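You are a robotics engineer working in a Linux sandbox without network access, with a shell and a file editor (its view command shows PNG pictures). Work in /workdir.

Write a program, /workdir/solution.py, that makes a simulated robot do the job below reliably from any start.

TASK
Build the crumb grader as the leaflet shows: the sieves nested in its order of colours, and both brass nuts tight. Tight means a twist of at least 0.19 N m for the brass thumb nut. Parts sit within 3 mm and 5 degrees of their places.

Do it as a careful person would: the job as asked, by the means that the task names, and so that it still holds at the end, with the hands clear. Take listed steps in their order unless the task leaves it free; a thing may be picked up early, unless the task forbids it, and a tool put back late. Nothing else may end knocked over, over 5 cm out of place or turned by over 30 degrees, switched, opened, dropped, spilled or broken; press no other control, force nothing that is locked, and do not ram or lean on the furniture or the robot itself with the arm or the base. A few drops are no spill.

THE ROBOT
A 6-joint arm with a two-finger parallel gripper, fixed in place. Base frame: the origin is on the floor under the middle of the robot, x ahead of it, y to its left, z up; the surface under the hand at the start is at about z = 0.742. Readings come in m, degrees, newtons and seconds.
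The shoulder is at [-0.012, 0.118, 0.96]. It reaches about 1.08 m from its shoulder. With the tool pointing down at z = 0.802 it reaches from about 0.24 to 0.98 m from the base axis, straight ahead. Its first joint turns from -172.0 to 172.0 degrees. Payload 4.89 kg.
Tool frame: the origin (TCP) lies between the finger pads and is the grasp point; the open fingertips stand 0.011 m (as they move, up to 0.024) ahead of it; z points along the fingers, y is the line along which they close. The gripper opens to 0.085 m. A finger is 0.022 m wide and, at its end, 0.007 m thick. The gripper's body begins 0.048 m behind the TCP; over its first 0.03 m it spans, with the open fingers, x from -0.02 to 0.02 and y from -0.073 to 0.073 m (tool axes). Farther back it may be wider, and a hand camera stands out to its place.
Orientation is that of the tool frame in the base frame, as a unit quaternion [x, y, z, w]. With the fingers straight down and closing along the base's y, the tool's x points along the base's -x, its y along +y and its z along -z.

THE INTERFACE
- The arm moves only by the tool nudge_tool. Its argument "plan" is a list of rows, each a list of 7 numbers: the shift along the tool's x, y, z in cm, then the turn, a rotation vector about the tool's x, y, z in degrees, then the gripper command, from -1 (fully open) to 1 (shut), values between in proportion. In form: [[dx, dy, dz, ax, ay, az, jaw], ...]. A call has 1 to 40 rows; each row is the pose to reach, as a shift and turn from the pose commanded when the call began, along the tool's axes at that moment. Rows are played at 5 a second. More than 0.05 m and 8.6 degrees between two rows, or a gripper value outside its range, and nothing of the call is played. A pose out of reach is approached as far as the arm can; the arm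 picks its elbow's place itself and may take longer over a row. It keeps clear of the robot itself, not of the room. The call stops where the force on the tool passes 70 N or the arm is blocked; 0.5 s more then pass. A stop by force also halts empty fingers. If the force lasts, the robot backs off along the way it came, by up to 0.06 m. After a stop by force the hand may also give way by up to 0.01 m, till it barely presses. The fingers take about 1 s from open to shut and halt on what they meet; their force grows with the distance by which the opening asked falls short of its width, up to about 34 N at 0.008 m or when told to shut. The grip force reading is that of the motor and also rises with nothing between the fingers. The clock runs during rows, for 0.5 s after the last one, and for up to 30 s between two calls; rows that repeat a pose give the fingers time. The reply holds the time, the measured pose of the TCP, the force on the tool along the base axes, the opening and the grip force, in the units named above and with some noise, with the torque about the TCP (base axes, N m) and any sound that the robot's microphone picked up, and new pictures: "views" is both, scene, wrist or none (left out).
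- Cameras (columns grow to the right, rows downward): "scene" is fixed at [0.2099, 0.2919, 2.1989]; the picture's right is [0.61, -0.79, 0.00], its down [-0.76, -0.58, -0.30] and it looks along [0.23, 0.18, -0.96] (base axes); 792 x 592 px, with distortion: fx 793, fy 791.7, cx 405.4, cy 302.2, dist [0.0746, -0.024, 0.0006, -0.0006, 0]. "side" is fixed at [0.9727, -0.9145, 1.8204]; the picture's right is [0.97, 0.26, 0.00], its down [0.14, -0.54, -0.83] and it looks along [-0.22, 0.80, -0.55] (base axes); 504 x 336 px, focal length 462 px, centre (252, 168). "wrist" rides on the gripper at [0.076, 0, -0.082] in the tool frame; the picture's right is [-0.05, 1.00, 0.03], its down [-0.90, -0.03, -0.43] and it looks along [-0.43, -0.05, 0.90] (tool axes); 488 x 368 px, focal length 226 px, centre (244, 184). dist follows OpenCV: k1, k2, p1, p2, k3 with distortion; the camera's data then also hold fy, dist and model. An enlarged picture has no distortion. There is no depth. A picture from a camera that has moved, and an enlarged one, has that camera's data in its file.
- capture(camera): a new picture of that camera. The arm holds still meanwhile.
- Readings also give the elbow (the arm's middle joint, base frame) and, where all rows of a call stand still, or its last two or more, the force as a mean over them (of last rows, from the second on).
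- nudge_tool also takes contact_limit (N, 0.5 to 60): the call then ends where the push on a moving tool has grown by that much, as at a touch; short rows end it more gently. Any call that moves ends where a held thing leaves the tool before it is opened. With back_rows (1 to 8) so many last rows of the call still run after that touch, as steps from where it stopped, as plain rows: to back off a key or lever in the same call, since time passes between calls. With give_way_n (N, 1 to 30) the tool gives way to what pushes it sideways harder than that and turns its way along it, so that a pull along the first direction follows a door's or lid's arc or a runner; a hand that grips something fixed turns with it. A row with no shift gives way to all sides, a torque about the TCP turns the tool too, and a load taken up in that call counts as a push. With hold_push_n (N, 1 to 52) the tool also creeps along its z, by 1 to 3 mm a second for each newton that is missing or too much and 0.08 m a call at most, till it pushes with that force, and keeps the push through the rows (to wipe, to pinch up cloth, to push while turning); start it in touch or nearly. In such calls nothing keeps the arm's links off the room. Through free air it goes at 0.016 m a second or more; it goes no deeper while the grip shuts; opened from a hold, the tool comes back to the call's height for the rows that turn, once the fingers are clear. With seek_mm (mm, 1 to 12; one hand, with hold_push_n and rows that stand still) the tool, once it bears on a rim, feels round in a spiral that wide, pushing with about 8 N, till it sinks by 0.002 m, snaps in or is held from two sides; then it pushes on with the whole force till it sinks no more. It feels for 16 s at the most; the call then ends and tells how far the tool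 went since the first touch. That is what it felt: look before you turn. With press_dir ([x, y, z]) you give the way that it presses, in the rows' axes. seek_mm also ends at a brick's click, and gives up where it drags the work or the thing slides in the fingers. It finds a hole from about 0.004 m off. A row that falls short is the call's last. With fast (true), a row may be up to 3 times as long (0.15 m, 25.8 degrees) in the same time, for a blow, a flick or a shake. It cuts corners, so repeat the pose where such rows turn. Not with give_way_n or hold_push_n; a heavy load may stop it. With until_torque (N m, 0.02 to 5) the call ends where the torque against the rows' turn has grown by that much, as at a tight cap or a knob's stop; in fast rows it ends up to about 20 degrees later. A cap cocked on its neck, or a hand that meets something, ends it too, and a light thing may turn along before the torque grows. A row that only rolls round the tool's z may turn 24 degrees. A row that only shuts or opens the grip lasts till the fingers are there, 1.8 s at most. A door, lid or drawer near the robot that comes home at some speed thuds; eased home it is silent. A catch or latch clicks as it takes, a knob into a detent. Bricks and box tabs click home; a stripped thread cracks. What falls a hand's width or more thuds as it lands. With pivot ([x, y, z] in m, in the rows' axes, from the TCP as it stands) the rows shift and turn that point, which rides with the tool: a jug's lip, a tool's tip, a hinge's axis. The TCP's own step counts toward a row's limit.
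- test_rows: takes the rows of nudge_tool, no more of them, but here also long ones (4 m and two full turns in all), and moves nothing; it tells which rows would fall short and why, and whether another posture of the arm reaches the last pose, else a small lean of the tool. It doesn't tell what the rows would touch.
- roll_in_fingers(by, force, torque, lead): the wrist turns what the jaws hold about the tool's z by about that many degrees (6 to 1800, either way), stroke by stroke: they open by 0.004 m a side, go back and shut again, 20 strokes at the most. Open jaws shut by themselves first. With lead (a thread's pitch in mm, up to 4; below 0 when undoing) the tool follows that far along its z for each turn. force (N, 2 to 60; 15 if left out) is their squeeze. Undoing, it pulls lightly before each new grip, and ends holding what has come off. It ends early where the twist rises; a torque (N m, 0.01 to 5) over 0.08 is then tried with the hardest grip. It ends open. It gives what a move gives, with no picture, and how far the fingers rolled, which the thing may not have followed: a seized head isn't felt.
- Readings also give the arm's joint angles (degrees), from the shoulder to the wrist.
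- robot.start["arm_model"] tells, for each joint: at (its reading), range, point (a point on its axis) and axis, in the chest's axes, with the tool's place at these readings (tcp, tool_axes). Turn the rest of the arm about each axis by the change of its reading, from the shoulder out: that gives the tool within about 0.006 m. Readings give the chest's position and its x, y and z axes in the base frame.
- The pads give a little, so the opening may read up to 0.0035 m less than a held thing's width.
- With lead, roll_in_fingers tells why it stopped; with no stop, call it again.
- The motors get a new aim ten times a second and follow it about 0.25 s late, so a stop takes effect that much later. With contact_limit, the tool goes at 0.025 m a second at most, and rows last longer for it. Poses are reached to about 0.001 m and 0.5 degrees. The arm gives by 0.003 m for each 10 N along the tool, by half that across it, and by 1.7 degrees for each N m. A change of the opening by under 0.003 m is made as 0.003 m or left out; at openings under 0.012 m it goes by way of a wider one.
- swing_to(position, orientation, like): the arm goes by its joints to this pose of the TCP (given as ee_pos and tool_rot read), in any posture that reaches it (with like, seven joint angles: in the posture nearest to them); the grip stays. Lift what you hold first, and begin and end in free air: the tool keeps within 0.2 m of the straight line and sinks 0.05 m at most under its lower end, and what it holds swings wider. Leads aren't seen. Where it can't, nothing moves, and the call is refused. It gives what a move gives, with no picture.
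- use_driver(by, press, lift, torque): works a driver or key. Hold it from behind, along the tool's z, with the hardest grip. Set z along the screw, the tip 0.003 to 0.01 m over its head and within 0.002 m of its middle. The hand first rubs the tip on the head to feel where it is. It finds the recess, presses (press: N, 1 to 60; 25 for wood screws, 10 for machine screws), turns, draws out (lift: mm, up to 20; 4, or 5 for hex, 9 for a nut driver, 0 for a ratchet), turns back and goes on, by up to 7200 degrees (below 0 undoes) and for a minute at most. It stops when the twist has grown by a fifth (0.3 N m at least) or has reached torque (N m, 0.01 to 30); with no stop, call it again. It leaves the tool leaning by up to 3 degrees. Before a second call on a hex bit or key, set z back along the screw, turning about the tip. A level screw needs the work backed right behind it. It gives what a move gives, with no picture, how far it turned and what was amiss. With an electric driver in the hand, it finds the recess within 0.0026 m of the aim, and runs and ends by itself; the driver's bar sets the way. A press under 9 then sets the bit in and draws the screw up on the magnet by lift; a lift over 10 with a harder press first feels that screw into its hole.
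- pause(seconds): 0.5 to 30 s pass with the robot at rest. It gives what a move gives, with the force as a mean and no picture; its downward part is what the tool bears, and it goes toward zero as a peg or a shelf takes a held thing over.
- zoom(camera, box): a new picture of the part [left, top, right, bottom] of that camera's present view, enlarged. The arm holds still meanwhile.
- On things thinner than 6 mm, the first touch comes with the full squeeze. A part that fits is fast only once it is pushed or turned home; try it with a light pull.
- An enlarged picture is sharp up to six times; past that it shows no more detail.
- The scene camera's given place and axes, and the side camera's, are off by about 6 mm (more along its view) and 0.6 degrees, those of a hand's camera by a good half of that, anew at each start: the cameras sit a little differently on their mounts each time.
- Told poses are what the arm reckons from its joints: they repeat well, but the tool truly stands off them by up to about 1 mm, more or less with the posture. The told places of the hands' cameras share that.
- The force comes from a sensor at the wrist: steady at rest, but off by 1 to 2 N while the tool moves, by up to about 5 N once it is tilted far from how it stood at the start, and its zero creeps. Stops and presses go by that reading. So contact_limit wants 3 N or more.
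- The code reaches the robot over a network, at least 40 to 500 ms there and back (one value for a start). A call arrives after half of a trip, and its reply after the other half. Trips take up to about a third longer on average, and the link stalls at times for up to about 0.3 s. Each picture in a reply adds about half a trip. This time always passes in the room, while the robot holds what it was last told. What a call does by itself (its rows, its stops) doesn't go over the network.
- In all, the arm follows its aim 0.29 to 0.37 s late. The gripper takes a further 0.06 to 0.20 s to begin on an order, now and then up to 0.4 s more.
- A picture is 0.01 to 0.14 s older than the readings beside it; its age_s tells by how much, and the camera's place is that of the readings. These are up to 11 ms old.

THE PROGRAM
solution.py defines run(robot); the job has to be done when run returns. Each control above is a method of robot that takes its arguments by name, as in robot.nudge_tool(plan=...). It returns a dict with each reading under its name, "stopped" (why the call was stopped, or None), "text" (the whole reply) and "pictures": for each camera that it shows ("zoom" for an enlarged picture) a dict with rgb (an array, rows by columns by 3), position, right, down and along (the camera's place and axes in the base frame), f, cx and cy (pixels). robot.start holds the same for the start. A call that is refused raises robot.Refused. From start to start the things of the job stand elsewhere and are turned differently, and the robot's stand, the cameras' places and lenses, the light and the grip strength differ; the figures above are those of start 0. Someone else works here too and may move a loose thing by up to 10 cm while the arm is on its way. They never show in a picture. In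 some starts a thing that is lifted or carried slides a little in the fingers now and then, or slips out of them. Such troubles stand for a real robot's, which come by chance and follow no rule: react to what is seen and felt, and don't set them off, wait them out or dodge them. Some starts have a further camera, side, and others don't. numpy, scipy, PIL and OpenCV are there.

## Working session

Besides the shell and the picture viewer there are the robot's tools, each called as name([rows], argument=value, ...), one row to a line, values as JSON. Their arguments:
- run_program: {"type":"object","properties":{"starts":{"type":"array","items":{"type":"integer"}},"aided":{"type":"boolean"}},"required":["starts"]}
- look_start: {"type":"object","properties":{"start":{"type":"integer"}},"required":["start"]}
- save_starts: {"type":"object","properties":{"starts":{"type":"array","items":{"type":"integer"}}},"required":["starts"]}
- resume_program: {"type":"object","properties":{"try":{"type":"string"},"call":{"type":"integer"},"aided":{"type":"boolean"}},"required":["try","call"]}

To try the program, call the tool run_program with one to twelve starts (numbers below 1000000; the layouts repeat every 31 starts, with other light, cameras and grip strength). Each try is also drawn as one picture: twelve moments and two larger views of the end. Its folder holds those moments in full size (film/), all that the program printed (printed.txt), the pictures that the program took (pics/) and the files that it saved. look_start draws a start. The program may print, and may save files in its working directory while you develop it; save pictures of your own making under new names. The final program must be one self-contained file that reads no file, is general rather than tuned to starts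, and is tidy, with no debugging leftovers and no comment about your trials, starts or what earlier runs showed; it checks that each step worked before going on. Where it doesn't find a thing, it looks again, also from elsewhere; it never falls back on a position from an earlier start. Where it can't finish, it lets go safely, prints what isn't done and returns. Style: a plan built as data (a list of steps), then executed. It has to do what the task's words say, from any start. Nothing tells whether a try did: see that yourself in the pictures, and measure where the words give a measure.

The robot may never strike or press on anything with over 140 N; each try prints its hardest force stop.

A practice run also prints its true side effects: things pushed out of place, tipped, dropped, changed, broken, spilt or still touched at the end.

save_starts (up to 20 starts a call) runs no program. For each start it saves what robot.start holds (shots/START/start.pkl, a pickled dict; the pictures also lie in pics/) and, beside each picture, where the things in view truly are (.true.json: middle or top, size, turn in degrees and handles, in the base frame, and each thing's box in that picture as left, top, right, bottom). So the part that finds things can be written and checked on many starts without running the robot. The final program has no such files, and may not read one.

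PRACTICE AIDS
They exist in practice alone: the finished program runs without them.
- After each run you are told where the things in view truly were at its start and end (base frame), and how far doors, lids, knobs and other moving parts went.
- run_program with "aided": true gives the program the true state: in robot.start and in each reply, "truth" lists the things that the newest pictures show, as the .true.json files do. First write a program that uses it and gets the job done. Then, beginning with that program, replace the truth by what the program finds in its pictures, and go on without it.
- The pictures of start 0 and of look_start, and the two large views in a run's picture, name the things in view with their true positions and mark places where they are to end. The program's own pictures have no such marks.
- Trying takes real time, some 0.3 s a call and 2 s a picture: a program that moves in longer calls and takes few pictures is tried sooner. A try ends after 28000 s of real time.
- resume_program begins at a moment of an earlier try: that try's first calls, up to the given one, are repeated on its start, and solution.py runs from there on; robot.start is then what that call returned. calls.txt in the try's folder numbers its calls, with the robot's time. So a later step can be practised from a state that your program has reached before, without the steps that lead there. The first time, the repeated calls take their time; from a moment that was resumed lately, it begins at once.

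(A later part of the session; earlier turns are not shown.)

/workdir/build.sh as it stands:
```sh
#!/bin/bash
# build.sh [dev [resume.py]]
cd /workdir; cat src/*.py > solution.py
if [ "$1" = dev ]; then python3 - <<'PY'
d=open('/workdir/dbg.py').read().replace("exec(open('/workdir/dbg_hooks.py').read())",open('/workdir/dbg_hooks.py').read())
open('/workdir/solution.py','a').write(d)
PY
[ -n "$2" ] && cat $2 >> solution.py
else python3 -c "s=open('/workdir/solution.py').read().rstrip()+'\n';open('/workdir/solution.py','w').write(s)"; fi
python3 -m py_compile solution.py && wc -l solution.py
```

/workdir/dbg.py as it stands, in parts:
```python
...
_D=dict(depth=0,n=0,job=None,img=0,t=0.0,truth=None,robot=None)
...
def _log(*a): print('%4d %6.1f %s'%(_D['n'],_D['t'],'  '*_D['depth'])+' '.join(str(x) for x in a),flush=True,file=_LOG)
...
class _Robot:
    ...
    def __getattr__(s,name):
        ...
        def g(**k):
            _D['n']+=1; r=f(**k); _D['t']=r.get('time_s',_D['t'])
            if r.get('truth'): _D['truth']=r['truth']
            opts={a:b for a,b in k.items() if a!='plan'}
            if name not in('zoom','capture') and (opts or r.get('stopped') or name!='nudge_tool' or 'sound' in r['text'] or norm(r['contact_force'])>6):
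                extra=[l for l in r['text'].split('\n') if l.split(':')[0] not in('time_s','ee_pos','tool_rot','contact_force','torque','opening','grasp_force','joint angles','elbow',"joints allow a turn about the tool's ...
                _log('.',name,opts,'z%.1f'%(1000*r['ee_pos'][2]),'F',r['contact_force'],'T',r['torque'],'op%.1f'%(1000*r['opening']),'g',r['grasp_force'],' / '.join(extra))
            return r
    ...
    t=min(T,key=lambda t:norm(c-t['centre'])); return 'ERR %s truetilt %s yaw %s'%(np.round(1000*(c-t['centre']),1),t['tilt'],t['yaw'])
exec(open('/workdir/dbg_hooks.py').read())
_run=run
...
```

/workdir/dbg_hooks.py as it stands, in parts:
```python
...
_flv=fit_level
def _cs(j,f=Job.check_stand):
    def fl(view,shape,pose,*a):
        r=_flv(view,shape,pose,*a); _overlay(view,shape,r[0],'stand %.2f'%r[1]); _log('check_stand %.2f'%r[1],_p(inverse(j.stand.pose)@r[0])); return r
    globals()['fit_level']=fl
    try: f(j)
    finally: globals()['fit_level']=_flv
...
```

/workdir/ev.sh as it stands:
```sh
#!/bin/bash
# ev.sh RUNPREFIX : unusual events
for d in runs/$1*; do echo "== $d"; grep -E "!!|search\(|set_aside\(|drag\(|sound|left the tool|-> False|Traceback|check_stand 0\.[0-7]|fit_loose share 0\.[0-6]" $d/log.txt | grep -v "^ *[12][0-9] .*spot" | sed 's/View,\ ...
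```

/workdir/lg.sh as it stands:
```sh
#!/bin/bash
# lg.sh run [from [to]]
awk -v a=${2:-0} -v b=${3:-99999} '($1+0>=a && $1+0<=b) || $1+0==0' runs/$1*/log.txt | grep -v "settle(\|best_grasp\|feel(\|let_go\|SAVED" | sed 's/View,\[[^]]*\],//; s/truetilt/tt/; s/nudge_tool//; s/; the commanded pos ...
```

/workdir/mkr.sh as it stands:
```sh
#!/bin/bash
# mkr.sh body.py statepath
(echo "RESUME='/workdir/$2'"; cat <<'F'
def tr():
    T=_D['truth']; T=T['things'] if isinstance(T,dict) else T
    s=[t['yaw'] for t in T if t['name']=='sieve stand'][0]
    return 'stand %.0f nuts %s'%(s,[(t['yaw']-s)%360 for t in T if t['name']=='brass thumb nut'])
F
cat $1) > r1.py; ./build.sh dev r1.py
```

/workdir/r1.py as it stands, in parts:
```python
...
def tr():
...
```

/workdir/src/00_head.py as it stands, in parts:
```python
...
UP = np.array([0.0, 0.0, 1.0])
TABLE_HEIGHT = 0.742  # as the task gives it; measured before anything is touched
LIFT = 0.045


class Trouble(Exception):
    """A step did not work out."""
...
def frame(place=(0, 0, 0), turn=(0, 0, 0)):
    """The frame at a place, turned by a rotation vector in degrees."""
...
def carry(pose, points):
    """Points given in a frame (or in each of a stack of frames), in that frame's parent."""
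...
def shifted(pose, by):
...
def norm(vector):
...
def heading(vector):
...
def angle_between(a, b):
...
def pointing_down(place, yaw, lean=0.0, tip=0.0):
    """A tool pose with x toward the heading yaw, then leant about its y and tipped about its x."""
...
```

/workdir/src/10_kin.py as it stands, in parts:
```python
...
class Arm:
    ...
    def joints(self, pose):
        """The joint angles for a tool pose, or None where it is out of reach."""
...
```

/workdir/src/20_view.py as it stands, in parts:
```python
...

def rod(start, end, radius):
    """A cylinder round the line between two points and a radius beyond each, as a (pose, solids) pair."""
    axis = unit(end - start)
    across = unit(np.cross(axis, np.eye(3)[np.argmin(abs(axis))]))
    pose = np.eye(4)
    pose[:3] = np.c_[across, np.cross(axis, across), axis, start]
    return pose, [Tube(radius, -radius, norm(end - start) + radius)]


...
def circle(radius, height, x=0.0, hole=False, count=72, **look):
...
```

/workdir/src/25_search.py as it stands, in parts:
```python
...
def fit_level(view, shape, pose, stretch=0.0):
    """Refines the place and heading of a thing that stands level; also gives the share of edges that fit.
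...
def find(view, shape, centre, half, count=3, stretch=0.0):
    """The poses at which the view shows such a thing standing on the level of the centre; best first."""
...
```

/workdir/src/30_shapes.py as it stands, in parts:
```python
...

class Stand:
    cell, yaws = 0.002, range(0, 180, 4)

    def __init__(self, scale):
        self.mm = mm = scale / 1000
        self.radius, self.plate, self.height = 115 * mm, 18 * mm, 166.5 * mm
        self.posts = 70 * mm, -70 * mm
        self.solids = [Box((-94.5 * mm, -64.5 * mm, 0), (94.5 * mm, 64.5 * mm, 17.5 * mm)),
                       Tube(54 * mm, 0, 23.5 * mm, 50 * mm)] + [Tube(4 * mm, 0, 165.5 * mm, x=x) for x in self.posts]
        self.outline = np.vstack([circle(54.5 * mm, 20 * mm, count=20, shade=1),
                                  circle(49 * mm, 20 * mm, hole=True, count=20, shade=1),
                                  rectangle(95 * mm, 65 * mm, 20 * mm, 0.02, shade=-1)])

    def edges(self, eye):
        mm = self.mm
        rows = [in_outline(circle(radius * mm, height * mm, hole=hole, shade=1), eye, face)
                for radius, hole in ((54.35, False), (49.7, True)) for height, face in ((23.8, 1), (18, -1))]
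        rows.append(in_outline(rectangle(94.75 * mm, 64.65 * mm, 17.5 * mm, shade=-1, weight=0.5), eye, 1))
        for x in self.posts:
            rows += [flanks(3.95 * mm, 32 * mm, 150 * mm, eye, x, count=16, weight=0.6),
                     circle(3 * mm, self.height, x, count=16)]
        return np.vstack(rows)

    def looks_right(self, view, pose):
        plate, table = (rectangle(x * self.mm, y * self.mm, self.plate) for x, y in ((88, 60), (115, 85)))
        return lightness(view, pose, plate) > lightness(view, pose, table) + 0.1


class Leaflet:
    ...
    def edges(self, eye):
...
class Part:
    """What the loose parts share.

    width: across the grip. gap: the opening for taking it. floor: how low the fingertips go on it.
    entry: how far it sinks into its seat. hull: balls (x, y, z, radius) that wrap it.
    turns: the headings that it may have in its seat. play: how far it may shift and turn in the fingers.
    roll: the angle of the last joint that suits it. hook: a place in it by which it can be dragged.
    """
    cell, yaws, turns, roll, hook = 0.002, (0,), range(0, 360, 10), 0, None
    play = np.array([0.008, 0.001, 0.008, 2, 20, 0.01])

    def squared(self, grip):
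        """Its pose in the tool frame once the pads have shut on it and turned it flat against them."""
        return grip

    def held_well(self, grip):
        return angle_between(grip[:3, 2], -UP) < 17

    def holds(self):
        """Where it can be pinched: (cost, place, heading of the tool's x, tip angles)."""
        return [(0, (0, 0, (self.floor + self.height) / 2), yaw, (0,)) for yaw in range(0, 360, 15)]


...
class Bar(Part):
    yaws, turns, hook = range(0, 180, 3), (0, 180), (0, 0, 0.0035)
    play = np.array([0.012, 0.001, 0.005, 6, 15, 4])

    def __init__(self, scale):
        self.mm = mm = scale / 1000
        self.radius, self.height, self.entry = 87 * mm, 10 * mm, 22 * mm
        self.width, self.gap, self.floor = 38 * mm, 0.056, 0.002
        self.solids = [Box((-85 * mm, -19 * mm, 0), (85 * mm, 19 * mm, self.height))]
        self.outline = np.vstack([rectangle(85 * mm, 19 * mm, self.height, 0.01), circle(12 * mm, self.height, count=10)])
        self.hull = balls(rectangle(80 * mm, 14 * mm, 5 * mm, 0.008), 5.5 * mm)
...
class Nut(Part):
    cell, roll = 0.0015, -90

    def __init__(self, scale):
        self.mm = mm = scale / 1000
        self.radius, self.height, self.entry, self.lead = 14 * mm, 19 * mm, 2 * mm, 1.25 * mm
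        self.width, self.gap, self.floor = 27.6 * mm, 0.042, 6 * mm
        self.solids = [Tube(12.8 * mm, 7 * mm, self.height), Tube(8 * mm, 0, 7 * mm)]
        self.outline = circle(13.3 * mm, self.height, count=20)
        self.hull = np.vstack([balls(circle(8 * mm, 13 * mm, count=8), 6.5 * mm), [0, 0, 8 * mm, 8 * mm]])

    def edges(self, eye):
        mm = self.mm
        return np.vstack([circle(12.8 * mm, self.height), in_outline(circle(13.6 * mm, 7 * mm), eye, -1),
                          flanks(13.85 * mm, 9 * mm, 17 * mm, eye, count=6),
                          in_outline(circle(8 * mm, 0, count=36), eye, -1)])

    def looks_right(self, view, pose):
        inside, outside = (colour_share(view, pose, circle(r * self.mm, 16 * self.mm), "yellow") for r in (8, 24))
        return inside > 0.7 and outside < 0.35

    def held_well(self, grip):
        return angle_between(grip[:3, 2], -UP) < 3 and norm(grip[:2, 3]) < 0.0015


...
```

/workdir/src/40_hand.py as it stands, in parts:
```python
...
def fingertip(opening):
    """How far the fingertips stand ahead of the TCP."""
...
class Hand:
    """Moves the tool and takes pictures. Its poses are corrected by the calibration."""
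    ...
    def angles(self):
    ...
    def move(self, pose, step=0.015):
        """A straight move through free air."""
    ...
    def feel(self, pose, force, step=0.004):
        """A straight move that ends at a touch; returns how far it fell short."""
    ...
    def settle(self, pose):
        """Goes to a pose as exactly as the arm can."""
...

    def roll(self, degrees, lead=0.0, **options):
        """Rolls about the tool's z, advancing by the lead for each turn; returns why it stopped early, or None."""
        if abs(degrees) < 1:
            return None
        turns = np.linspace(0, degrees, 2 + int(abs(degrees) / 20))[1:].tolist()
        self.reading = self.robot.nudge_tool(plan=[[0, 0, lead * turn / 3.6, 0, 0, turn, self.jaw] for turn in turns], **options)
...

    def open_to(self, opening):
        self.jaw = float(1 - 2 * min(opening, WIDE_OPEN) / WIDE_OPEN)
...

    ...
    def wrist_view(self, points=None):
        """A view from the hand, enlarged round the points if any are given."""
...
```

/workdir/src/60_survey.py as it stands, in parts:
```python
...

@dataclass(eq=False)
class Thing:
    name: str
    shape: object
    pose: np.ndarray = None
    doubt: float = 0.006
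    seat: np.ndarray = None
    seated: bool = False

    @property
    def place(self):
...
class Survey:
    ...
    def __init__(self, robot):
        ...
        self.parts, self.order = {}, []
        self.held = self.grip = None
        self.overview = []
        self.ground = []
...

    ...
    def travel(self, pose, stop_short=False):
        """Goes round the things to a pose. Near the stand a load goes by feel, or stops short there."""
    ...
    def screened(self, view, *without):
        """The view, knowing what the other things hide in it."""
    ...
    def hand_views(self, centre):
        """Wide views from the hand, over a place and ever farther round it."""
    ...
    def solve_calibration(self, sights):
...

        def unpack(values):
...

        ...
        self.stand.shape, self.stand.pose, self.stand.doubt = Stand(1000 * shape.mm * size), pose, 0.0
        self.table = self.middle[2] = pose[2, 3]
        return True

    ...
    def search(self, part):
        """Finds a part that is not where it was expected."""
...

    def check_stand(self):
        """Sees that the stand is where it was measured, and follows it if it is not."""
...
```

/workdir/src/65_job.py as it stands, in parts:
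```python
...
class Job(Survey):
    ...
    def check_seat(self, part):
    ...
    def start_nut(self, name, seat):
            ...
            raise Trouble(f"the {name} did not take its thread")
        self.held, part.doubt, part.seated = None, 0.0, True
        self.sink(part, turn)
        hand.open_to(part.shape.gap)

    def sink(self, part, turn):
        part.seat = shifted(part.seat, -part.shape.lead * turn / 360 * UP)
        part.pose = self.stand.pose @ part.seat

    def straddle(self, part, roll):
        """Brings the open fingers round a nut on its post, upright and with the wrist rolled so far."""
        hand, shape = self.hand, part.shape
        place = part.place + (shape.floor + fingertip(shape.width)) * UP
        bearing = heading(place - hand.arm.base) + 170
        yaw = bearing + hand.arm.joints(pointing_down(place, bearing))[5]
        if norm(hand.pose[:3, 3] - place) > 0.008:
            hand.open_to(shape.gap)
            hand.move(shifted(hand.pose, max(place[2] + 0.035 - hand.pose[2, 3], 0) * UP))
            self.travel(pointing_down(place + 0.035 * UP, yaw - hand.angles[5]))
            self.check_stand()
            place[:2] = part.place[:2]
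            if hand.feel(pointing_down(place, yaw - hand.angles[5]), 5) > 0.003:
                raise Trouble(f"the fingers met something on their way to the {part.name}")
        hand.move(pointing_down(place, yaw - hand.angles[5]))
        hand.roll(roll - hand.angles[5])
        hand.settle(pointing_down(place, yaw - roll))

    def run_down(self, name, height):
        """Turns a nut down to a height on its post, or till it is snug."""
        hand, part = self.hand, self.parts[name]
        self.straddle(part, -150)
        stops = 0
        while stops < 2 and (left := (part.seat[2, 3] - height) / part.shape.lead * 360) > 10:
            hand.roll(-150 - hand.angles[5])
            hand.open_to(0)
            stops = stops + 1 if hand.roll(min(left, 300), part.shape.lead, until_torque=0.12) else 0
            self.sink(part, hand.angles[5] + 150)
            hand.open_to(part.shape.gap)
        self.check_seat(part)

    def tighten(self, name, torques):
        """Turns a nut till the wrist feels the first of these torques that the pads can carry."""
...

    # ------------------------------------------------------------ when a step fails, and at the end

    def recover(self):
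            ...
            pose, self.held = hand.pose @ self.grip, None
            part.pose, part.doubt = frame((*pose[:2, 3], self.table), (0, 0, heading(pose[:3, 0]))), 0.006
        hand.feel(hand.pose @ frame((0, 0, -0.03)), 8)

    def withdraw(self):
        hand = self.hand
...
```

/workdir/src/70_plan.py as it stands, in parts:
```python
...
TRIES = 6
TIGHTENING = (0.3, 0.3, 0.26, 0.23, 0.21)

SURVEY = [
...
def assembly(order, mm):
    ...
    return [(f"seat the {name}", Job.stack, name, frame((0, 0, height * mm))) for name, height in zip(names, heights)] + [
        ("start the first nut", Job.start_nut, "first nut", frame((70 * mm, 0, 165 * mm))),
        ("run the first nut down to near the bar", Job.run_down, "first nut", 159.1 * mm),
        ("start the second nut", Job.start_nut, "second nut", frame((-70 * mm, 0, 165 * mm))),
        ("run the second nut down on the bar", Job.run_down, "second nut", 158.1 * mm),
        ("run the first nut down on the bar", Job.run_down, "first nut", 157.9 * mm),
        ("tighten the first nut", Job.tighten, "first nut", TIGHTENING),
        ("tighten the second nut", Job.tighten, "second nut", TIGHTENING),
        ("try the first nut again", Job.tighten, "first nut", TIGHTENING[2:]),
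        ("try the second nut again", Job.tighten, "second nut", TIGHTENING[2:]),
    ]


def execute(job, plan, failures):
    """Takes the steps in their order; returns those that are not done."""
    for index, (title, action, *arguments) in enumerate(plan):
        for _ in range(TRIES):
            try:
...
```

View /workdir/v/m.jpg

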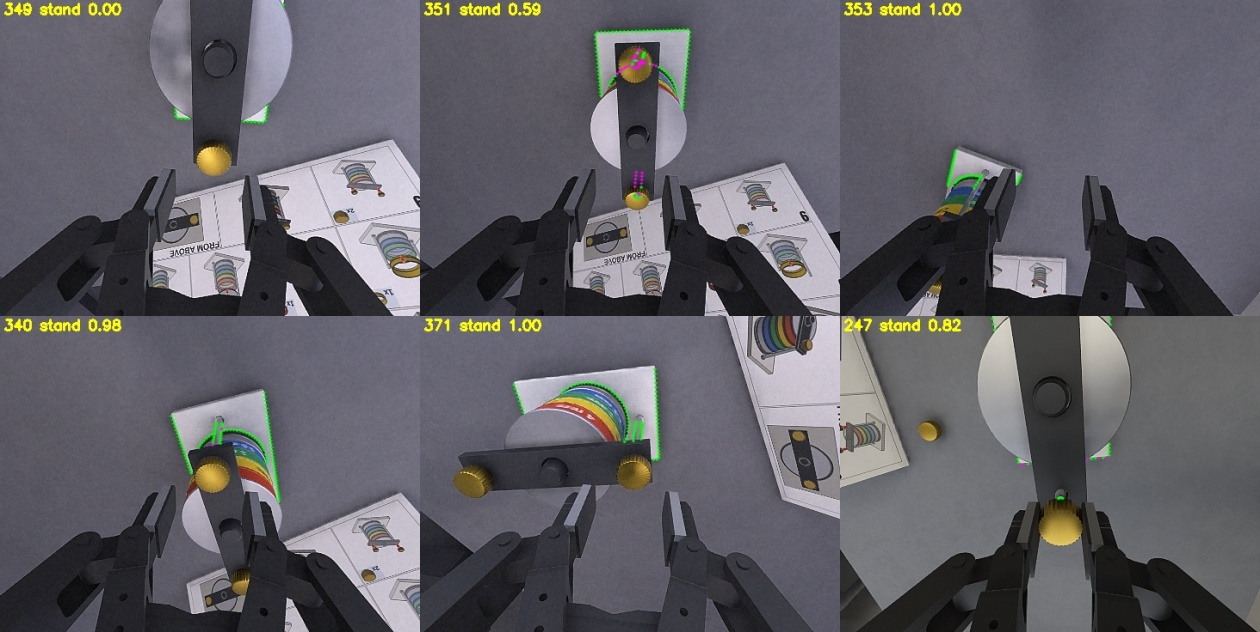

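```bash
cd /workdir && python3 - <<'E'
import re
def sub(f,a,b):
    s=open(f).read(); assert s.count(a)==1,(f,a,s.count(a)); open(f,'w').write(s.replace(a,b))
def subfn(f,start,end,new):
    s=open(f).read(); i=s.index(start); j=s.index(end,i) if end else len(s); open(f,'w').write(s[:i]+new+s[j:])
open('ed.py','w').write('''def sub(f,a,b):
    s=open(f).read(); assert s.count(a)==1,(f,a,s.count(a)); open(f,'w').write(s.replace(a,b))
def subfn(f,start,end,new):
    s=open(f).read(); i=s.index(start); j=s.index(end,i) if end else len(s); open(f,'w').write(s[:i]+new+s[j:])
''')
sub('src/20_view.py','''def rod(start''','''@dataclass
class Shifted:
    solid: object
    by: np.ndarray

    def crosses(self, points, way):
        return self.solid.crosses(points - self.by, way)


def rod(start''')
sub('src/30_shapes.py','''class Stand:
    cell, yaws = 0.002, range(0, 180, 4)

    def __init__(self, scale):
        self.mm = mm = scale / 1000
''','''class Stand:
    """The plate with its two posts, and the (place, shape) pairs of the parts that it bears."""
    cell, yaws = 0.002, range(0, 180, 4)

    def __init__(self, scale, load=()):
        self.mm = mm = scale / 1000
        self.load = load
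''')
sub('src/30_shapes.py','''        self.outline = np.vstack([circle(54.5''','''        self.solids += [Shifted(solid, place) for place, shape in load for solid in shape.solids]
        self.outline = np.vstack([circle(54.5''')
sub('src/30_shapes.py','''                     circle(3 * mm, self.height, x, count=16)]
''','''                     circle(3 * mm, self.height, x, count=16)]
        rows += [shape.edges(eye - place) + np.pad(place, (0, 8)) for place, shape in self.load if shape.on_posts]
''')
sub('src/30_shapes.py','''    cell, yaws, turns, roll, hook = 0.002, (0,), range(0, 360, 10), 0, None
''','''    cell, yaws, turns, roll, hook, on_posts = 0.002, (0,), range(0, 360, 10), 0, None, False
''')
sub('src/30_shapes.py','''    yaws, turns, hook = range(0, 180, 3), (0, 180), (0, 0, 0.0035)
''','''    yaws, turns, hook, on_posts = range(0, 180, 3), (0, 180), (0, 0, 0.0035), True
''')
sub('src/30_shapes.py','''    cell, roll = 0.0015, -90
''','''    cell, roll, on_posts = 0.0015, -90, True
''')
subfn('src/60_survey.py','    def check_stand(self):',None,'''    def check_stand(self, search=True):
        """Sees that the stand is where it was measured, and follows it if it is not."""
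        stand, seated = self.stand, self.seated
        shape = Stand(1000 * stand.shape.mm, [(part.seat[:3, 3], part.shape) for part in seated])
        tips = [(x, 0, shape.height) for x in shape.posts]
        pose, share = fit_level(self.screened(self.hand.wrist_view(), stand, *seated), shape, stand.pose)
        if share < 0.6:
            views = (self.screened(view, stand, *seated) for view in (self.hand_views(stand.place) if search else ()))
            pose = next((pose for view in views for pose in find(view, shape, stand.place, 0.15)), None)
            if pose is None:
                raise Trouble("the stand is not to be seen in its place")
            pose = pose @ frame(turn=(0, 0, 180 * (pose[:3, 0] @ stand.pose[:3, 0] < 0)))
        if norm(carry(pose, tips) - carry(stand.pose, tips)).max() > (0.0012 if share > 0.85 else 0.003):
            stand.pose = pose
            for part in seated:
                part.pose = pose @ part.seat


''')
sub('src/60_survey.py','''        self.table = self.middle[2] = pose[2, 3]
''','''        self.home = pose
        self.table = self.middle[2] = pose[2, 3]
''')
sub('src/60_survey.py','''        self.held = self.grip = None
''','''        self.held = self.grip = self.home = None
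''')
subfn('src/40_hand.py','    def roll(self','    def open_to','''    def roll(self, degrees, lead=0.0, step=20, **options):
        """Rolls about the tool's z, advancing by the lead for each turn; returns why it stopped early, or None."""
        if abs(degrees) < 1:
            return None
        turns = np.linspace(0, degrees, 2 + int(abs(degrees) / step))[1:].tolist()
        rows = [[0, 0, lead * turn / 3.6, 0, 0, turn, self.jaw] for turn in turns]
        self.reading = self.robot.nudge_tool(plan=rows, **options)
        return self.reading["stopped"]

    def bear_down(self, depth):
        """Aims so far beyond the place of what the fingers hold, so that the arm pushes on it like a spring."""
        rows = [[0, 0, 25 * depth * quarter, 0, 0, 0, self.jaw] for quarter in (1, 2, 3, 4)]
        self.reading = self.robot.nudge_tool(plan=rows)

''')
subfn('src/65_job.py','        self.held, part.doubt, part.seated = None, 0.0, True','    # ------------------------------------------------------------ when a step','''        self.held, part.doubt, part.seated = None, 0.0, True
        self.sink(part, part.shape.lead * turn / 360)
        hand.open_to(part.shape.gap)

    def sink(self, part, depth):
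        part.seat = shifted(part.seat, -depth * UP)
        part.pose = self.stand.pose @ part.seat

    def gauge(self, part):
        """Sees how high a nut stands on its post."""
        self.check_stand()
        self.check_seat(part)
        self.sink(part, self.table + part.seat[2, 3] - part.place[2])

    def straddle(self, part, roll):
        """Brings the open fingers round a nut on its post, upright and with the wrist rolled so far."""
        hand, shape = self.hand, part.shape

        def round_it(roll, above=0.0):
            place = part.place + (shape.floor + fingertip(shape.width) + 0.002 + above) * UP
            bearing = heading(place - hand.arm.base) + 170
            return pointing_down(place, bearing + hand.arm.joints(pointing_down(place, bearing))[5] - roll)

        def away():
            return norm((hand.pose - round_it(0))[:3, 3])

        if away() > 0.008:
            hand.open_to(shape.gap)
            hand.move(shifted(hand.pose, max((round_it(0, 0.035) - hand.pose)[2, 3], 0) * UP))
            self.travel(round_it(np.clip(hand.angles[5], -150, 150), 0.035))
            self.check_stand()
            if away() > 0.04 or hand.feel(round_it(hand.angles[5]), 5) > 0.003:
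                raise Trouble(f"the fingers did not get round the {part.name}")
        hand.move(round_it(hand.angles[5]))
        hand.roll(roll - hand.angles[5])
        hand.settle(round_it(roll))

    def pinch(self, part):
        self.hand.open_to(0)
        if abs(self.hand.opening - part.shape.width) > 0.005:
            raise Trouble(f"the {part.name} is not between the fingers")

    def run_down(self, name, height):
        """Turns a nut down to a height on its post, or till it is snug."""
        hand, part = self.hand, self.parts[name]
        lead, stops = part.shape.lead, 0
        for _ in range(16):
            self.straddle(part, -150)
            self.gauge(part)
            left = (part.seat[2, 3] - height) / lead * 360
            if left < 90 or stops == 2:
                return
            self.pinch(part)
            stops = stops + 1 if hand.roll(min(left, 300), lead, 20 if left > 900 else 10, until_torque=0.11) else 0
            self.sink(part, lead * (hand.angles[5] + 150) / 360)
            hand.open_to(part.shape.gap)
        raise Trouble(f"the {name} does not go down its post")

    def tighten(self, name):
        """Turns a snug nut in short strokes till the wrist feels a good twist at their ends.

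        The stand is loose: the hand bears down on it meanwhile, and stops where it is seen to turn along.
        """
        hand, part = self.hand, self.parts[name]
        self.straddle(part, -150)
        idle, before, twists = hand.reading["torque"][2], self.stand.pose, []
        self.pinch(part)
        hand.bear_down(0.004)
        while len(twists) < 24 and angle_between(self.stand.pose[:3, 0], self.home[:3, 0]) < 22:
            hand.roll(12 if len(twists) > 1 and max(twists) < 0.1 else 4, part.shape.lead, 2.5)
            twists.append(hand.reading["torque"][2] - idle)
            self.check_stand(search=False)
            along = angle_between(self.stand.pose[:3, 0], before[:3, 0]) > 2.5
            if len(twists) > 1 and (along or np.mean(twists[-3:]) > 1.5 * TIGHT):
                break
        hand.open_to(part.shape.gap)
        if sum(sorted(twists)[-2:]) / 2 < 1.1 * TIGHT:
            raise Trouble(f"the {name} is not tight")

''')
sub('src/00_head.py','LIFT = 0.045\n','TIGHT = 0.19  # N m\nLIFT = 0.045\n')
sub('src/70_plan.py','TIGHTENING = (0.3, 0.3, 0.26, 0.23, 0.21)\n','')
subfn('src/70_plan.py','        ("start the first nut"','    ]\n\n\ndef execute','''        ("start the first nut", Job.start_nut, "first nut", frame((70 * mm, 0, 165 * mm))),
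        ("run the first nut down to near the bar", Job.run_down, "first nut", 158.8 * mm),
        ("start the second nut", Job.start_nut, "second nut", frame((-70 * mm, 0, 165 * mm))),
        ("run the second nut down to near the bar", Job.run_down, "second nut", 158.2 * mm),
        ("turn the first nut till it is snug", Job.run_down, "first nut", 156 * mm),
        ("turn the second nut till it is snug", Job.run_down, "second nut", 156 * mm),
        ("tighten the second nut", Job.tighten, "second nut"),
        ("tighten the first nut", Job.tighten, "first nut"),
        ("try the second nut again", Job.tighten, "second nut"),
''')
sub('src/65_job.py','''            part.pose, part.doubt = frame((*pose[:2, 3], self.table), (0, 0, heading(pose[:3, 0]))), 0.006
''','''            part.pose, part.doubt = frame((*pose[:2, 3], self.table), (0, 0, heading(pose[:3, 0]))), 0.006
        elif hand.jaw == 1:
            hand.open_to(hand.opening + 0.015)
''')
s=open('dbg_hooks.py').read()
s=s.replace("def _cs(j,f=Job.check_stand):","def _cs(j,search=True,f=Job.check_stand):").replace("try: f(j)","try: f(j,search)")
s+='''
def _things():
    T=_D['truth'] or []; return T['things'] if isinstance(T,dict) else T
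def _nuts():
    T=_things(); s=[t['yaw'] for t in T if t['name']=='sieve stand']
    return 'stand %.0f nuts %s'%(s[0],[(t['yaw']-s[0])%360 for t in T if t['name']=='brass thumb nut']) if s else ''
def _roll(h,deg,lead=0.0,step=20,f=Hand.roll,**k):
    r=f(h,deg,lead,step,**k)
    if step<5: _log('stroke',deg,'T',h.reading['torque'],'F',h.reading['contact_force'],'before:',_nuts())
    return r
Hand.roll=_roll
_last={}
def _watch():
    for t in _things():
        if t['name'] in('sieve stand','grader leaflet'):
            c=np.array(t['centre']); o=_last.setdefault(t['name'],c)
            if norm(c-o)>0.004: _log('!! MOVED',t['name'],np.round(1000*(c-o))); _last[t['name']]=c
'''
open('dbg_hooks.py','w').write(s)
sub('dbg.py',"if r.get('truth'): _D['truth']=r['truth']","if r.get('truth'): _D['truth']=r['truth']; _watch()")
E
./build.sh dev
```

```text
1874 solution.py
```

run_program(starts=[0,6,7,9,10,11,12,13], aided=true)

```text
start 0: the program ran to its end; ended at 1012 s after 513 calls; force stops 0; side effects: none; picture: runs/025_start0/film.png
truly, at the start (base frame, m): sieve stand middle [0.518, 0.572, 0.823], turned -55.0 degrees; bottom pan middle [0.229, 0.663, 0.757], turned 61.0 degrees; blue sieve middle [0.499, 0.925, 0.757], turned -63.0 degrees; green sieve middle [0.717, 0.24, 0.757], turned -102.0 degrees; yellow sieve middle [0.241, 0.862, 0.757], turned 37.0 degrees; red sieve middle [0.638, 0.418, 0.757], turned 160.0 degrees; sieve lid middle [0.867, 0.42, 0.758], turned 39.0 degrees; clamp bar middle [0.445, 0.763, 0.747], turned -40.0 degrees; brass thumb nut middle [0.729, 0.516, 0.751], turned 47.0 degrees; brass thumb nut middle [0.95, 0.17, 0.751], turned -11.0 degrees
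truly, at the end (base frame, m): sieve stand middle [0.518, 0.572, 0.823], turned -55.0 degrees; bottom pan middle [0.518, 0.573, 0.775], turned 120.0 degrees; blue sieve middle [0.518, 0.572, 0.798], turned -88.0 degrees; green sieve middle [0.518, 0.572, 0.822], turned -47.0 degrees; yellow sieve middle [0.518, 0.572, 0.845], turned 32.0 degrees; red sieve middle [0.518, 0.573, 0.868], turned -170.0 degrees; sieve lid middle [0.518, 0.573, 0.892], turned 54.0 degrees; clamp bar middle [0.517, 0.572, 0.891], turned -55.0 degrees; brass thumb nut middle [0.557, 0.516, 0.906], turned 111.0 degrees; brass thumb nut middle [0.478, 0.628, 0.906], turned 88.0 degrees
The grader is built and both nuts are tight.

start 6: the program ran to its end; ended at 1102 s after 559 calls; force stops 0; side effects: none; picture: runs/025_start6/film.png
truly, at the start (base frame, m): sieve stand middle [0.733, 0.101, 0.83], turned 82.0 degrees; bottom pan middle [0.697, -0.085, 0.764], turned -98.0 degrees; blue sieve middle [0.549, -0.142, 0.764], turned -68.0 degrees; green sieve middle [0.573, 0.187, 0.764], turned 69.0 degrees; yellow sieve middle [0.624, 0.57, 0.764], turned 173.0 degrees; red sieve middle [0.742, 0.355, 0.764], turned 123.0 degrees; sieve lid middle [0.691, -0.353, 0.764], turned 30.0 degrees; clamp bar middle [0.799, 0.502, 0.754], turned -28.0 degrees; brass thumb nut middle [0.867, -0.368, 0.758], turned 20.0 degrees; brass thumb nut middle [0.805, -0.061, 0.758], turned 45.0 degrees
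truly, at the end (base frame, m): sieve stand middle [0.742, 0.099, 0.83], turned 70.0 degrees; bottom pan middle [0.742, 0.099, 0.781], turned -8.0 degrees; blue sieve middle [0.742, 0.099, 0.805], turned -18.0 degrees; green sieve middle [0.741, 0.099, 0.828], turned 89.0 degrees; yellow sieve middle [0.742, 0.1, 0.852], turned 155.0 degrees; red sieve middle [0.742, 0.099, 0.875], turned 111.0 degrees; sieve lid middle [0.742, 0.1, 0.899], turned 50.0 degrees; clamp bar middle [0.742, 0.099, 0.898], turned -110.0 degrees; brass thumb nut middle [0.765, 0.164, 0.913], turned 50.0 degrees; brass thumb nut middle [0.718, 0.035, 0.912], turned -56.0 degrees
seat the yellow sieve: the yellow sieve is not in the fingers as it should be
tighten the second nut: the second nut is not tight
The grader is built and both nuts are tight.

start 7: the program ran to its end; ended at 940 s after 531 calls; force stops 0; side effects: none; picture: runs/025_start7/film.png
truly, at the start (base frame, m): sieve stand middle [0.768, 0.06, 0.828], turned -84.0 degrees; bottom pan middle [0.909, -0.099, 0.762], turned -177.0 degrees; blue sieve middle [0.74, 0.492, 0.762], turned -75.0 degrees; green sieve middle [1.023, -0.432, 0.762], turned 79.0 degrees; yellow sieve middle [0.786, -0.302, 0.762], turned 55.0 degrees; red sieve middle [0.859, 0.292, 0.762], turned 97.0 degrees; sieve lid middle [0.707, 0.219, 0.763], turned -78.0 degrees; clamp bar middle [0.998, 0.276, 0.752], turned -122.0 degrees; brass thumb nut middle [0.942, 0.112, 0.756], turned 132.0 degrees; brass thumb nut middle [0.887, -0.441, 0.756], turned -33.0 degrees
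truly, at the end (base frame, m): sieve stand middle [0.77, 0.06, 0.828], turned -90.0 degrees; bottom pan middle [0.77, 0.06, 0.78], turned 114.0 degrees; blue sieve middle [0.77, 0.06, 0.803], turned -146.0 degrees; green sieve middle [0.77, 0.06, 0.826], turned 149.0 degrees; yellow sieve middle [0.77, 0.06, 0.849], turned 54.0 degrees; red sieve middle [0.77, 0.061, 0.873], turned 57.0 degrees; sieve lid middle [0.77, 0.061, 0.896], turned -88.0 degrees; clamp bar middle [0.77, 0.061, 0.895], turned -90.0 degrees; brass thumb nut middle [0.77, -0.008, 0.909], turned 93.0 degrees; brass thumb nut middle [0.77, 0.128, 0.909], turned 51.0 degrees
The grader is built and both nuts are tight.

start 9: the program ran to its end; ended at 861 s after 472 calls; force stops 0; side effects: none; picture: runs/025_start9/film.png
truly, at the start (base frame, m): sieve stand middle [0.357, 0.501, 0.81], turned -130.0 degrees; bottom pan middle [0.651, 0.309, 0.745], turned -79.0 degrees; blue sieve middle [0.101, 0.65, 0.745], turned -60.0 degrees; green sieve middle [0.622, 0.089, 0.745], turned 23.0 degrees; yellow sieve middle [0.077, 0.853, 0.745], turned -140.0 degrees; red sieve middle [0.815, 0.44, 0.745], turned 70.0 degrees; sieve lid middle [0.184, 0.556, 0.746], turned 88.0 degrees; clamp bar middle [0.289, 0.75, 0.736], turned -44.0 degrees; brass thumb nut middle [0.507, 0.456, 0.74], turned -137.0 degrees; brass thumb nut middle [0.499, 0.55, 0.74], turned -134.0 degrees
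truly, at the end (base frame, m): sieve stand middle [0.357, 0.501, 0.81], turned -131.0 degrees; bottom pan middle [0.357, 0.502, 0.762], turned -50.0 degrees; blue sieve middle [0.357, 0.501, 0.785], turned -91.0 degrees; green sieve middle [0.357, 0.502, 0.808], turned 73.0 degrees; yellow sieve middle [0.357, 0.501, 0.831], turned -170.0 degrees; red sieve middle [0.357, 0.501, 0.853], turned 99.0 degrees; sieve lid middle [0.357, 0.501, 0.877], turned 68.0 degrees; clamp bar middle [0.357, 0.502, 0.876], turned -131.0 degrees; brass thumb nut middle [0.314, 0.451, 0.889], turned -168.0 degrees; brass thumb nut middle [0.4, 0.551, 0.889], turned -111.0 degrees
The grader is built and both nuts are tight.

start 10: the program ran to its end; ended at 1086 s after 505 calls; force stops 0; side effects: none; picture: runs/025_start10/film.png
truly, at the start (base frame, m): sieve stand middle [0.337, 0.61, 0.82], turned -57.0 degrees; bottom pan middle [0.349, 0.798, 0.754], turned -41.0 degrees; blue sieve middle [0.529, 0.398, 0.754], turned -58.0 degrees; green sieve middle [0.739, 0.201, 0.754], turned 46.0 degrees; yellow sieve middle [0.429, 0.303, 0.754], turned -35.0 degrees; red sieve middle [0.227, 0.902, 0.754], turned 144.0 degrees; sieve lid middle [0.21, 0.755, 0.755], turned 43.0 degrees; clamp bar middle [0.175, 0.449, 0.744], turned -63.0 degrees; brass thumb nut middle [0.47, 0.451, 0.748], turned 74.0 degrees; brass thumb nut middle [0.783, 0.308, 0.748], turned -128.0 degrees; grader leaflet middle [0.624, 0.679, 0.864], turned -39.0 degrees
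truly, at the end (base frame, m): sieve stand middle [0.337, 0.61, 0.82], turned -57.0 degrees; bottom pan middle [0.337, 0.61, 0.772], turned 12.0 degrees; blue sieve middle [0.337, 0.61, 0.795], turned -15.0 degrees; green sieve middle [0.338, 0.61, 0.818], turned 100.0 degrees; yellow sieve middle [0.337, 0.61, 0.841], turned -2.0 degrees; red sieve middle [0.337, 0.61, 0.865], turned 148.0 degrees; sieve lid middle [0.337, 0.61, 0.889], turned 26.0 degrees; clamp bar middle [0.337, 0.61, 0.888], turned -57.0 degrees; brass thumb nut middle [0.374, 0.553, 0.902], turned -51.0 degrees; brass thumb nut middle [0.3, 0.667, 0.902], turned 171.0 degrees
The grader is built and both nuts are tight.

start 11: the program ran to its end; ended at 959 s after 486 calls; force stops 0; side effects: none; picture: runs/025_start11/film.png
truly, at the start (base frame, m): sieve stand middle [0.529, 0.095, 0.825], turned -91.0 degrees; bottom pan middle [0.662, 0.13, 0.759], turned 163.0 degrees; blue sieve middle [0.643, -0.251, 0.759], turned -164.0 degrees; green sieve middle [0.441, -0.283, 0.759], turned 1.0 degrees; yellow sieve middle [0.496, 0.487, 0.759], turned 10.0 degrees; red sieve middle [0.701, 0.524, 0.759], turned 50.0 degrees; sieve lid middle [0.598, -0.075, 0.759], turned 18.0 degrees; clamp bar middle [0.711, 0.316, 0.748], turned -79.0 degrees; brass thumb nut middle [0.909, -0.304, 0.753], turned 124.0 degrees; brass thumb nut middle [0.806, -0.19, 0.753], turned 37.0 degrees; grader leaflet middle [0.896, 0.089, 0.871], turned -91.0 degrees
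truly, at the end (base frame, m): sieve stand middle [0.529, 0.095, 0.825], turned -91.0 degrees; bottom pan middle [0.529, 0.095, 0.776], turned 82.0 degrees; blue sieve middle [0.53, 0.095, 0.8], turned -175.0 degrees; green sieve middle [0.529, 0.095, 0.823], turned 20.0 degrees; yellow sieve middle [0.529, 0.095, 0.846], turned -51.0 degrees; red sieve middle [0.529, 0.096, 0.87], turned -12.0 degrees; sieve lid middle [0.529, 0.096, 0.894], turned 37.0 degrees; clamp bar middle [0.529, 0.096, 0.893], turned -91.0 degrees; brass thumb nut middle [0.527, 0.027, 0.907], turned -134.0 degrees; brass thumb nut middle [0.53, 0.164, 0.907], turned 166.0 degrees
The grader is built and both nuts are tight.

start 12: the program ran to its end; ended at 888 s after 520 calls; force stops 0; side effects: none; picture: runs/025_start12/film.png
truly, at the start (base frame, m): sieve stand middle [0.448, 0.328, 0.819], turned -152.0 degrees; bottom pan middle [0.374, 0.616, 0.755], turned -35.0 degrees; blue sieve middle [0.529, 0.544, 0.755], turned 156.0 degrees; green sieve middle [0.292, 0.455, 0.755], turned 83.0 degrees; yellow sieve middle [0.304, 0.725, 0.755], turned -118.0 degrees; red sieve middle [0.798, 0.113, 0.755], turned 161.0 degrees; sieve lid middle [0.567, 0.196, 0.755], turned -66.0 degrees; clamp bar middle [0.451, 0.859, 0.745], turned -171.0 degrees; brass thumb nut middle [0.708, 0.273, 0.749], turned -140.0 degrees; brass thumb nut middle [0.884, 0.304, 0.749], turned -3.0 degrees
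truly, at the end (base frame, m): sieve stand middle [0.448, 0.328, 0.819], turned -152.0 degrees; bottom pan middle [0.449, 0.328, 0.772], turned -56.0 degrees; blue sieve middle [0.449, 0.329, 0.795], turned 144.0 degrees; green sieve middle [0.45, 0.329, 0.817], turned 62.0 degrees; yellow sieve middle [0.449, 0.329, 0.84], turned -165.0 degrees; red sieve middle [0.448, 0.329, 0.863], turned -170.0 degrees; sieve lid middle [0.449, 0.329, 0.886], turned -48.0 degrees; clamp bar middle [0.449, 0.329, 0.885], turned -152.0 degrees; brass thumb nut middle [0.39, 0.297, 0.899], turned -132.0 degrees; brass thumb nut middle [0.507, 0.36, 0.899], turned 33.0 degrees
seat the pan: the pan is not in the fingers as it should be
seat the yellow sieve: stopped in row 8: the held thing left the tool; the commanded pose is now the measured one
The grader is built and both nuts are tight.

start 13: the program ran to its end; ended at 1008 s after 557 calls; force stops 0; side effects: none; picture: runs/025_start13/film.png
truly, at the start (base frame, m): sieve stand middle [0.464, 0.523, 0.817], turned -29.0 degrees; bottom pan middle [0.674, 0.164, 0.754], turned -19.0 degrees; blue sieve middle [0.927, 0.312, 0.754], turned -130.0 degrees; green sieve middle [0.05, 0.77, 0.754], turned 13.0 degrees; yellow sieve middle [0.323, 0.86, 0.754], turned 37.0 degrees; red sieve middle [0.356, 0.671, 0.754], turned 173.0 degrees; sieve lid middle [0.581, 0.315, 0.754], turned -90.0 degrees; clamp bar middle [0.379, 0.941, 0.744], turned -40.0 degrees; brass thumb nut middle [0.527, 0.622, 0.748], turned -160.0 degrees; brass thumb nut middle [0.803, 0.494, 0.748], turned -84.0 degrees
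truly, at the end (base frame, m): sieve stand middle [0.463, 0.522, 0.817], turned -29.0 degrees; bottom pan middle [0.464, 0.523, 0.77], turned -39.0 degrees; blue sieve middle [0.463, 0.523, 0.793], turned -151.0 degrees; green sieve middle [0.463, 0.522, 0.816], turned -41.0 degrees; yellow sieve middle [0.463, 0.522, 0.838], turned 9.0 degrees; red sieve middle [0.463, 0.522, 0.861], turned 143.0 degrees; sieve lid middle [0.463, 0.523, 0.884], turned -69.0 degrees; clamp bar middle [0.463, 0.523, 0.883], turned -29.0 degrees; brass thumb nut middle [0.406, 0.554, 0.896], turned 146.0 degrees; brass thumb nut middle [0.521, 0.49, 0.896], turned -129.0 degrees
seat the yellow sieve: the yellow sieve is not in the fingers as it should be
The grader is built and both nuts are tight.
```

```bash
cd /workdir; cat > tw.py <<'E'
import sys,glob,re
for d in sorted(glob.glob('runs/%s*'%sys.argv[1])):
    out=[];g=''
    for l in open(d+'/log.txt'):
        if 'hold_push' in l: g=re.search(r' g ([0-9.]+)',l).group(1)
        if re.search(r'^ *\d+ +[\d.]+ tighten\(',l): out.append('\n   '+l.split('(')[1][:3]); first=True
        m=re.search(r'stroke (\d+) T \[.*?, .*?, (.*?)\] F \[.*?, .*?, (.*?)\] before: ?(.*)',l)
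        if m:
            if first: out.append('{%s}'%m.group(4).replace('.0','').replace('stand ','').replace('nuts ','')+' F%.0f'%float(m.group(3))); first=False
            out.append(('*' if m.group(1)=='12' else '')+str(round(100*float(m.group(2)))))
            last=m
        if out and ('SAVED' in l or 'withdraw' in l) and not first: out.append('F%.0f'%float(last.group(3))); first=True
    print(d,'grip',g,' '.join(out))
E
python3 tw.py 025; ./ev.sh 025
```

```text
runs/025_start0 grip 34.2 
   sec {-55 [238, 153]} F9 7 8 *11 11 10 1 13 12 19 16 19 19 22 20 21 22 27 29 32 F5 
   fir {-55 [174, 152]} F8 28 22 19 13 -2 14 31 34 37 F5 
   sec {-55 [174, 143]} F8 25 18 13 6 8 27 34 38 F4
runs/025_start10 grip 84.7 
   sec {-57 [68, 246]} F7 12 13 12 15 18 15 15 17 23 21 26 21 26 28 29 F4 
   fir {-57 [13, 246]} F8 21 28 11 29 28 32 F6 
   sec {-57 [10, 228]} F9 32 35 F7
runs/025_start11 grip 36.6 
   sec {-91 [358, 293]} F10 18 12 16 23 23 24 25 23 31 32 F9 
   fir {-91 [323, 289]} F12 15 18 24 24 24 23 29 27 33 F9 
   sec {-91 [323, 257]} F13 20 24 38 38 F13
runs/025_start12 grip 61.3 
   sec {-152 [91, 197]} F9 9 7 *10 6 14 13 15 16 23 19 12 13 23 24 27 23 26 26 67 F8 
   fir {-152 [20, 193]} F9 29 28 33 F8 
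   sec {-152 [20, 185]} F10 70 57 F10
runs/025_start13 grip 69.2 
   sec {-29 [221, 326]} F10 7 15 11 20 21 19 23 17 27 17 26 20 22 30 30 26 F5 
   fir {-29 [218, 267]} F9 17 15 18 17 18 25 25 21 21 28 31 34 F9 
   sec {-29 [175, 264]} F7 40 43 F10
runs/025_start6 grip 66.3 
   sec {82 [7, 311]} F9 10 11 *19 16 1 7 13 15 12 21 F5 
   sec {79 [7, 266]} F6 21 26 26 21 27 31 29 F8 
   fir {75 [4, 246]} F11 15 25 22 24 20 22 18 F9 
   sec {73 [340, 243]} F5 24 35 34 21 F9
runs/025_start7 grip 83.7 
   sec {-84 [266, 167]} F12 9 9 *9 *15 12 20 13 23 13 20 25 17 21 30 25 20 36 F12 
   fir {-88 [190, 164]} F12 13 30 30 21 33 32 31 F6 
   sec {-90 [187, 141]} F10 33 44 F5
runs/025_start9 grip 91.6 
   sec {-131 [356, 27]} F10 13 18 24 20 18 30 33 23 F10 
   fir {-131 [333, 24]} F8 38 33 F10 
   sec {-131 [333, 20]} F10 16 26 36 32 43 F6
== runs/025_start0
== runs/025_start10
== runs/025_start11
== runs/025_start12
 36 74.5 fit_loose share 0.14
 36 74.5 !! measure_grip() the pan is not in the fingers as it should be
 38 79.2 !! take(pan) the pan is not in the fingers as it should be
 38 79.2 !! stack(pan,[0.0 0.0 17.1|yaw0.0 tilt0.0]) the pan is not in the fingers as it should be
 42 86.0 spot(pan,0.0250,0.0010) -> False [374.1 615.6 740.3|yaw-0.0 tilt0.1]
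 42 86.0 search(pan)
 125 234.7 . {} z855.3 F [-0.1, 0.6, 0.2] T [-0.08, -0.01, -0.01] op0.0 g 49.3 stopped in row 8: the held thing left the tool
 125 234.7 !! put() stopped in row 8: the held thing left the tool
 125 234.7 !! stack(yellow sieve,[0.0 0.0 85.3|yaw0.0 tilt0.0]) stopped in row 8: the held thing left the tool
 130 243.2 spot(yellow sieve,0.0250,0.0010) -> False [358.5 573.7 740.4|yaw-23.5 tilt0.0]
 130 243.2 search(yellow sieve)
== runs/025_start13
 108 232.7 fit_loose share 0.15
 108 232.7 !! measure_grip() the yellow sieve is not in the fingers as it should be
 110 237.6 !! take(yellow sieve) the yellow sieve is not in the fingers as it should be
 110 237.6 !! stack(yellow sieve,[0.0 0.0 84.7|yaw0.0 tilt0.0]) the yellow sieve is not in the fingers as it should be
 114 244.3 spot(yellow sieve,0.0250,0.0010) -> False [323.3 859.8 738.8|yaw-0.0 tilt0.0]
 114 244.3 search(yellow sieve)
 189 393.7 drag(clamp bar,[377.7 940.1 768.9|yaw40.0 tilt28.0],[-0.0778 -0.0778 0. ])
== runs/025_start6
 105 256.8 fit_loose share 0.25
 105 256.8 !! measure_grip() the yellow sieve is not in the fingers as it should be
 107 262.2 !! take(yellow sieve) the yellow sieve is not in the fingers as it should be
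 107 262.2 !! stack(yellow sieve,[0.0 0.0 88.1|yaw0.0 tilt0.0]) the yellow sieve is not in the fingers as it should be
 111 269.5 spot(yellow sieve,0.0250,0.0010) -> False [624.2 569.8 748.3|yaw-0.0 tilt0.2]
 111 269.5 search(yellow sieve)
 483 993.7 !! tighten(second nut) the second nut is not tight
 495 1014.2 !! MOVED sieve stand [4. 0. 0.]
 554 1089.1 !! MOVED sieve stand [ 4. -1. 0.]
== runs/025_start7
 174 357.3 drag(clamp bar,[997.6 276.6 777.2|yaw-20.0 tilt28.0],[-0.1063 0.0285 0. ])
 219 448.3 set_aside()
== runs/025_start9
 451 830.0 check_stand 0.79 [-0.0 -1.0 0.0|yaw0.5 tilt0.0]
```

```bash
cd /workdir
grep -h "SAVED before tighten\|withdraw" runs/025_start12/log.txt runs/025_start10/log.txt; tail -3 runs/025_start12/calls.txt; W=150 ./lg.sh 025_start12 480 520 | grep stroke; cat > b_curve.py <<'E'
def resumed(job):
    hand=job.hand
    def strokes(name,N,deg,top):
        part=job.parts[name]
        job.straddle(part,-150 if deg>0 else 0); hand.wrist_view(); a=tr(); job.gauge(part); job.pinch(part); t=[]
        for k in range(N):
            Hand.roll(hand,deg,part.shape.lead,2.5); t.append(round(100*hand.reading['torque'][2]))
            extra=[l for l in hand.reading['text'].split('\n') if l.split(':')[0] not in('time_s','ee_pos','tool_rot','contact_force','torque','opening','grasp_force','joint angles','elbow',"joints allow a turn about the tool's z of",'chest position','chest axes','truth')]
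            if extra: t.append(extra)
            if len(t)>1 and all(isinstance(x,int) and abs(x)>top for x in t[-2:]): break
        hand.open_to(part.shape.gap); job.gauge(part); print(name,a,t,tr(),'h%.2f'%(part.seat[2,3]/part.shape.mm))
    strokes('first nut',16,6,60); strokes('second nut',16,6,60); strokes('first nut',10,6,80); strokes('second nut',10,6,80)
    strokes('second nut',12,-6,200); strokes('second nut',20,6,70)
E
./mkr.sh b_curve.py runs/025_start12/$(cd runs/025_start12; ls state* | tail -1); head -1 r1.py
```

```text
 437  796.4 SAVED before tighten
 480  831.8 SAVED before tighten
 502  860.8 SAVED before tighten
 517  880.8 withdraw()
 428  974.8 SAVED before tighten
 463 1017.4 SAVED before tighten
 486 1051.1 SAVED before tighten
 502 1078.1 withdraw()
518 883.7 s nudge_tool
519 888.3 s nudge_tool
520 888.4 s capture
 496 855.3 stroke 4 T [-0.37, 0.13, 0.29] F [-1.5, -0.5, 8.6] before: stand -152 nuts [20.0, 193.0]
 498 856.7 stroke 4 T [-0.42, 0.13, 0.28] F [-2.9, -0.9, 9.4] before: stand -152 nuts [20.0, 189.0]
 500 858.0 stroke 4 T [-0.52, 0.18, 0.33] F [-0.6, 0.9, 8.4] before: stand -152 nuts [20.0, 185.0]
 513 877.0 stroke 4 T [0.03, -0.02, 0.7] F [-2.0, -1.6, 10.3] before: stand -152 nuts [20.0, 185.0]
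 515 878.4 stroke 4 T [0.04, -0.03, 0.57] F [0.7, -1.9, 9.6] before: stand -152 nuts [20.0, 185.0]
1892 solution.py
RESUME='/workdir/runs/025_start12/state_502.pkl'
```

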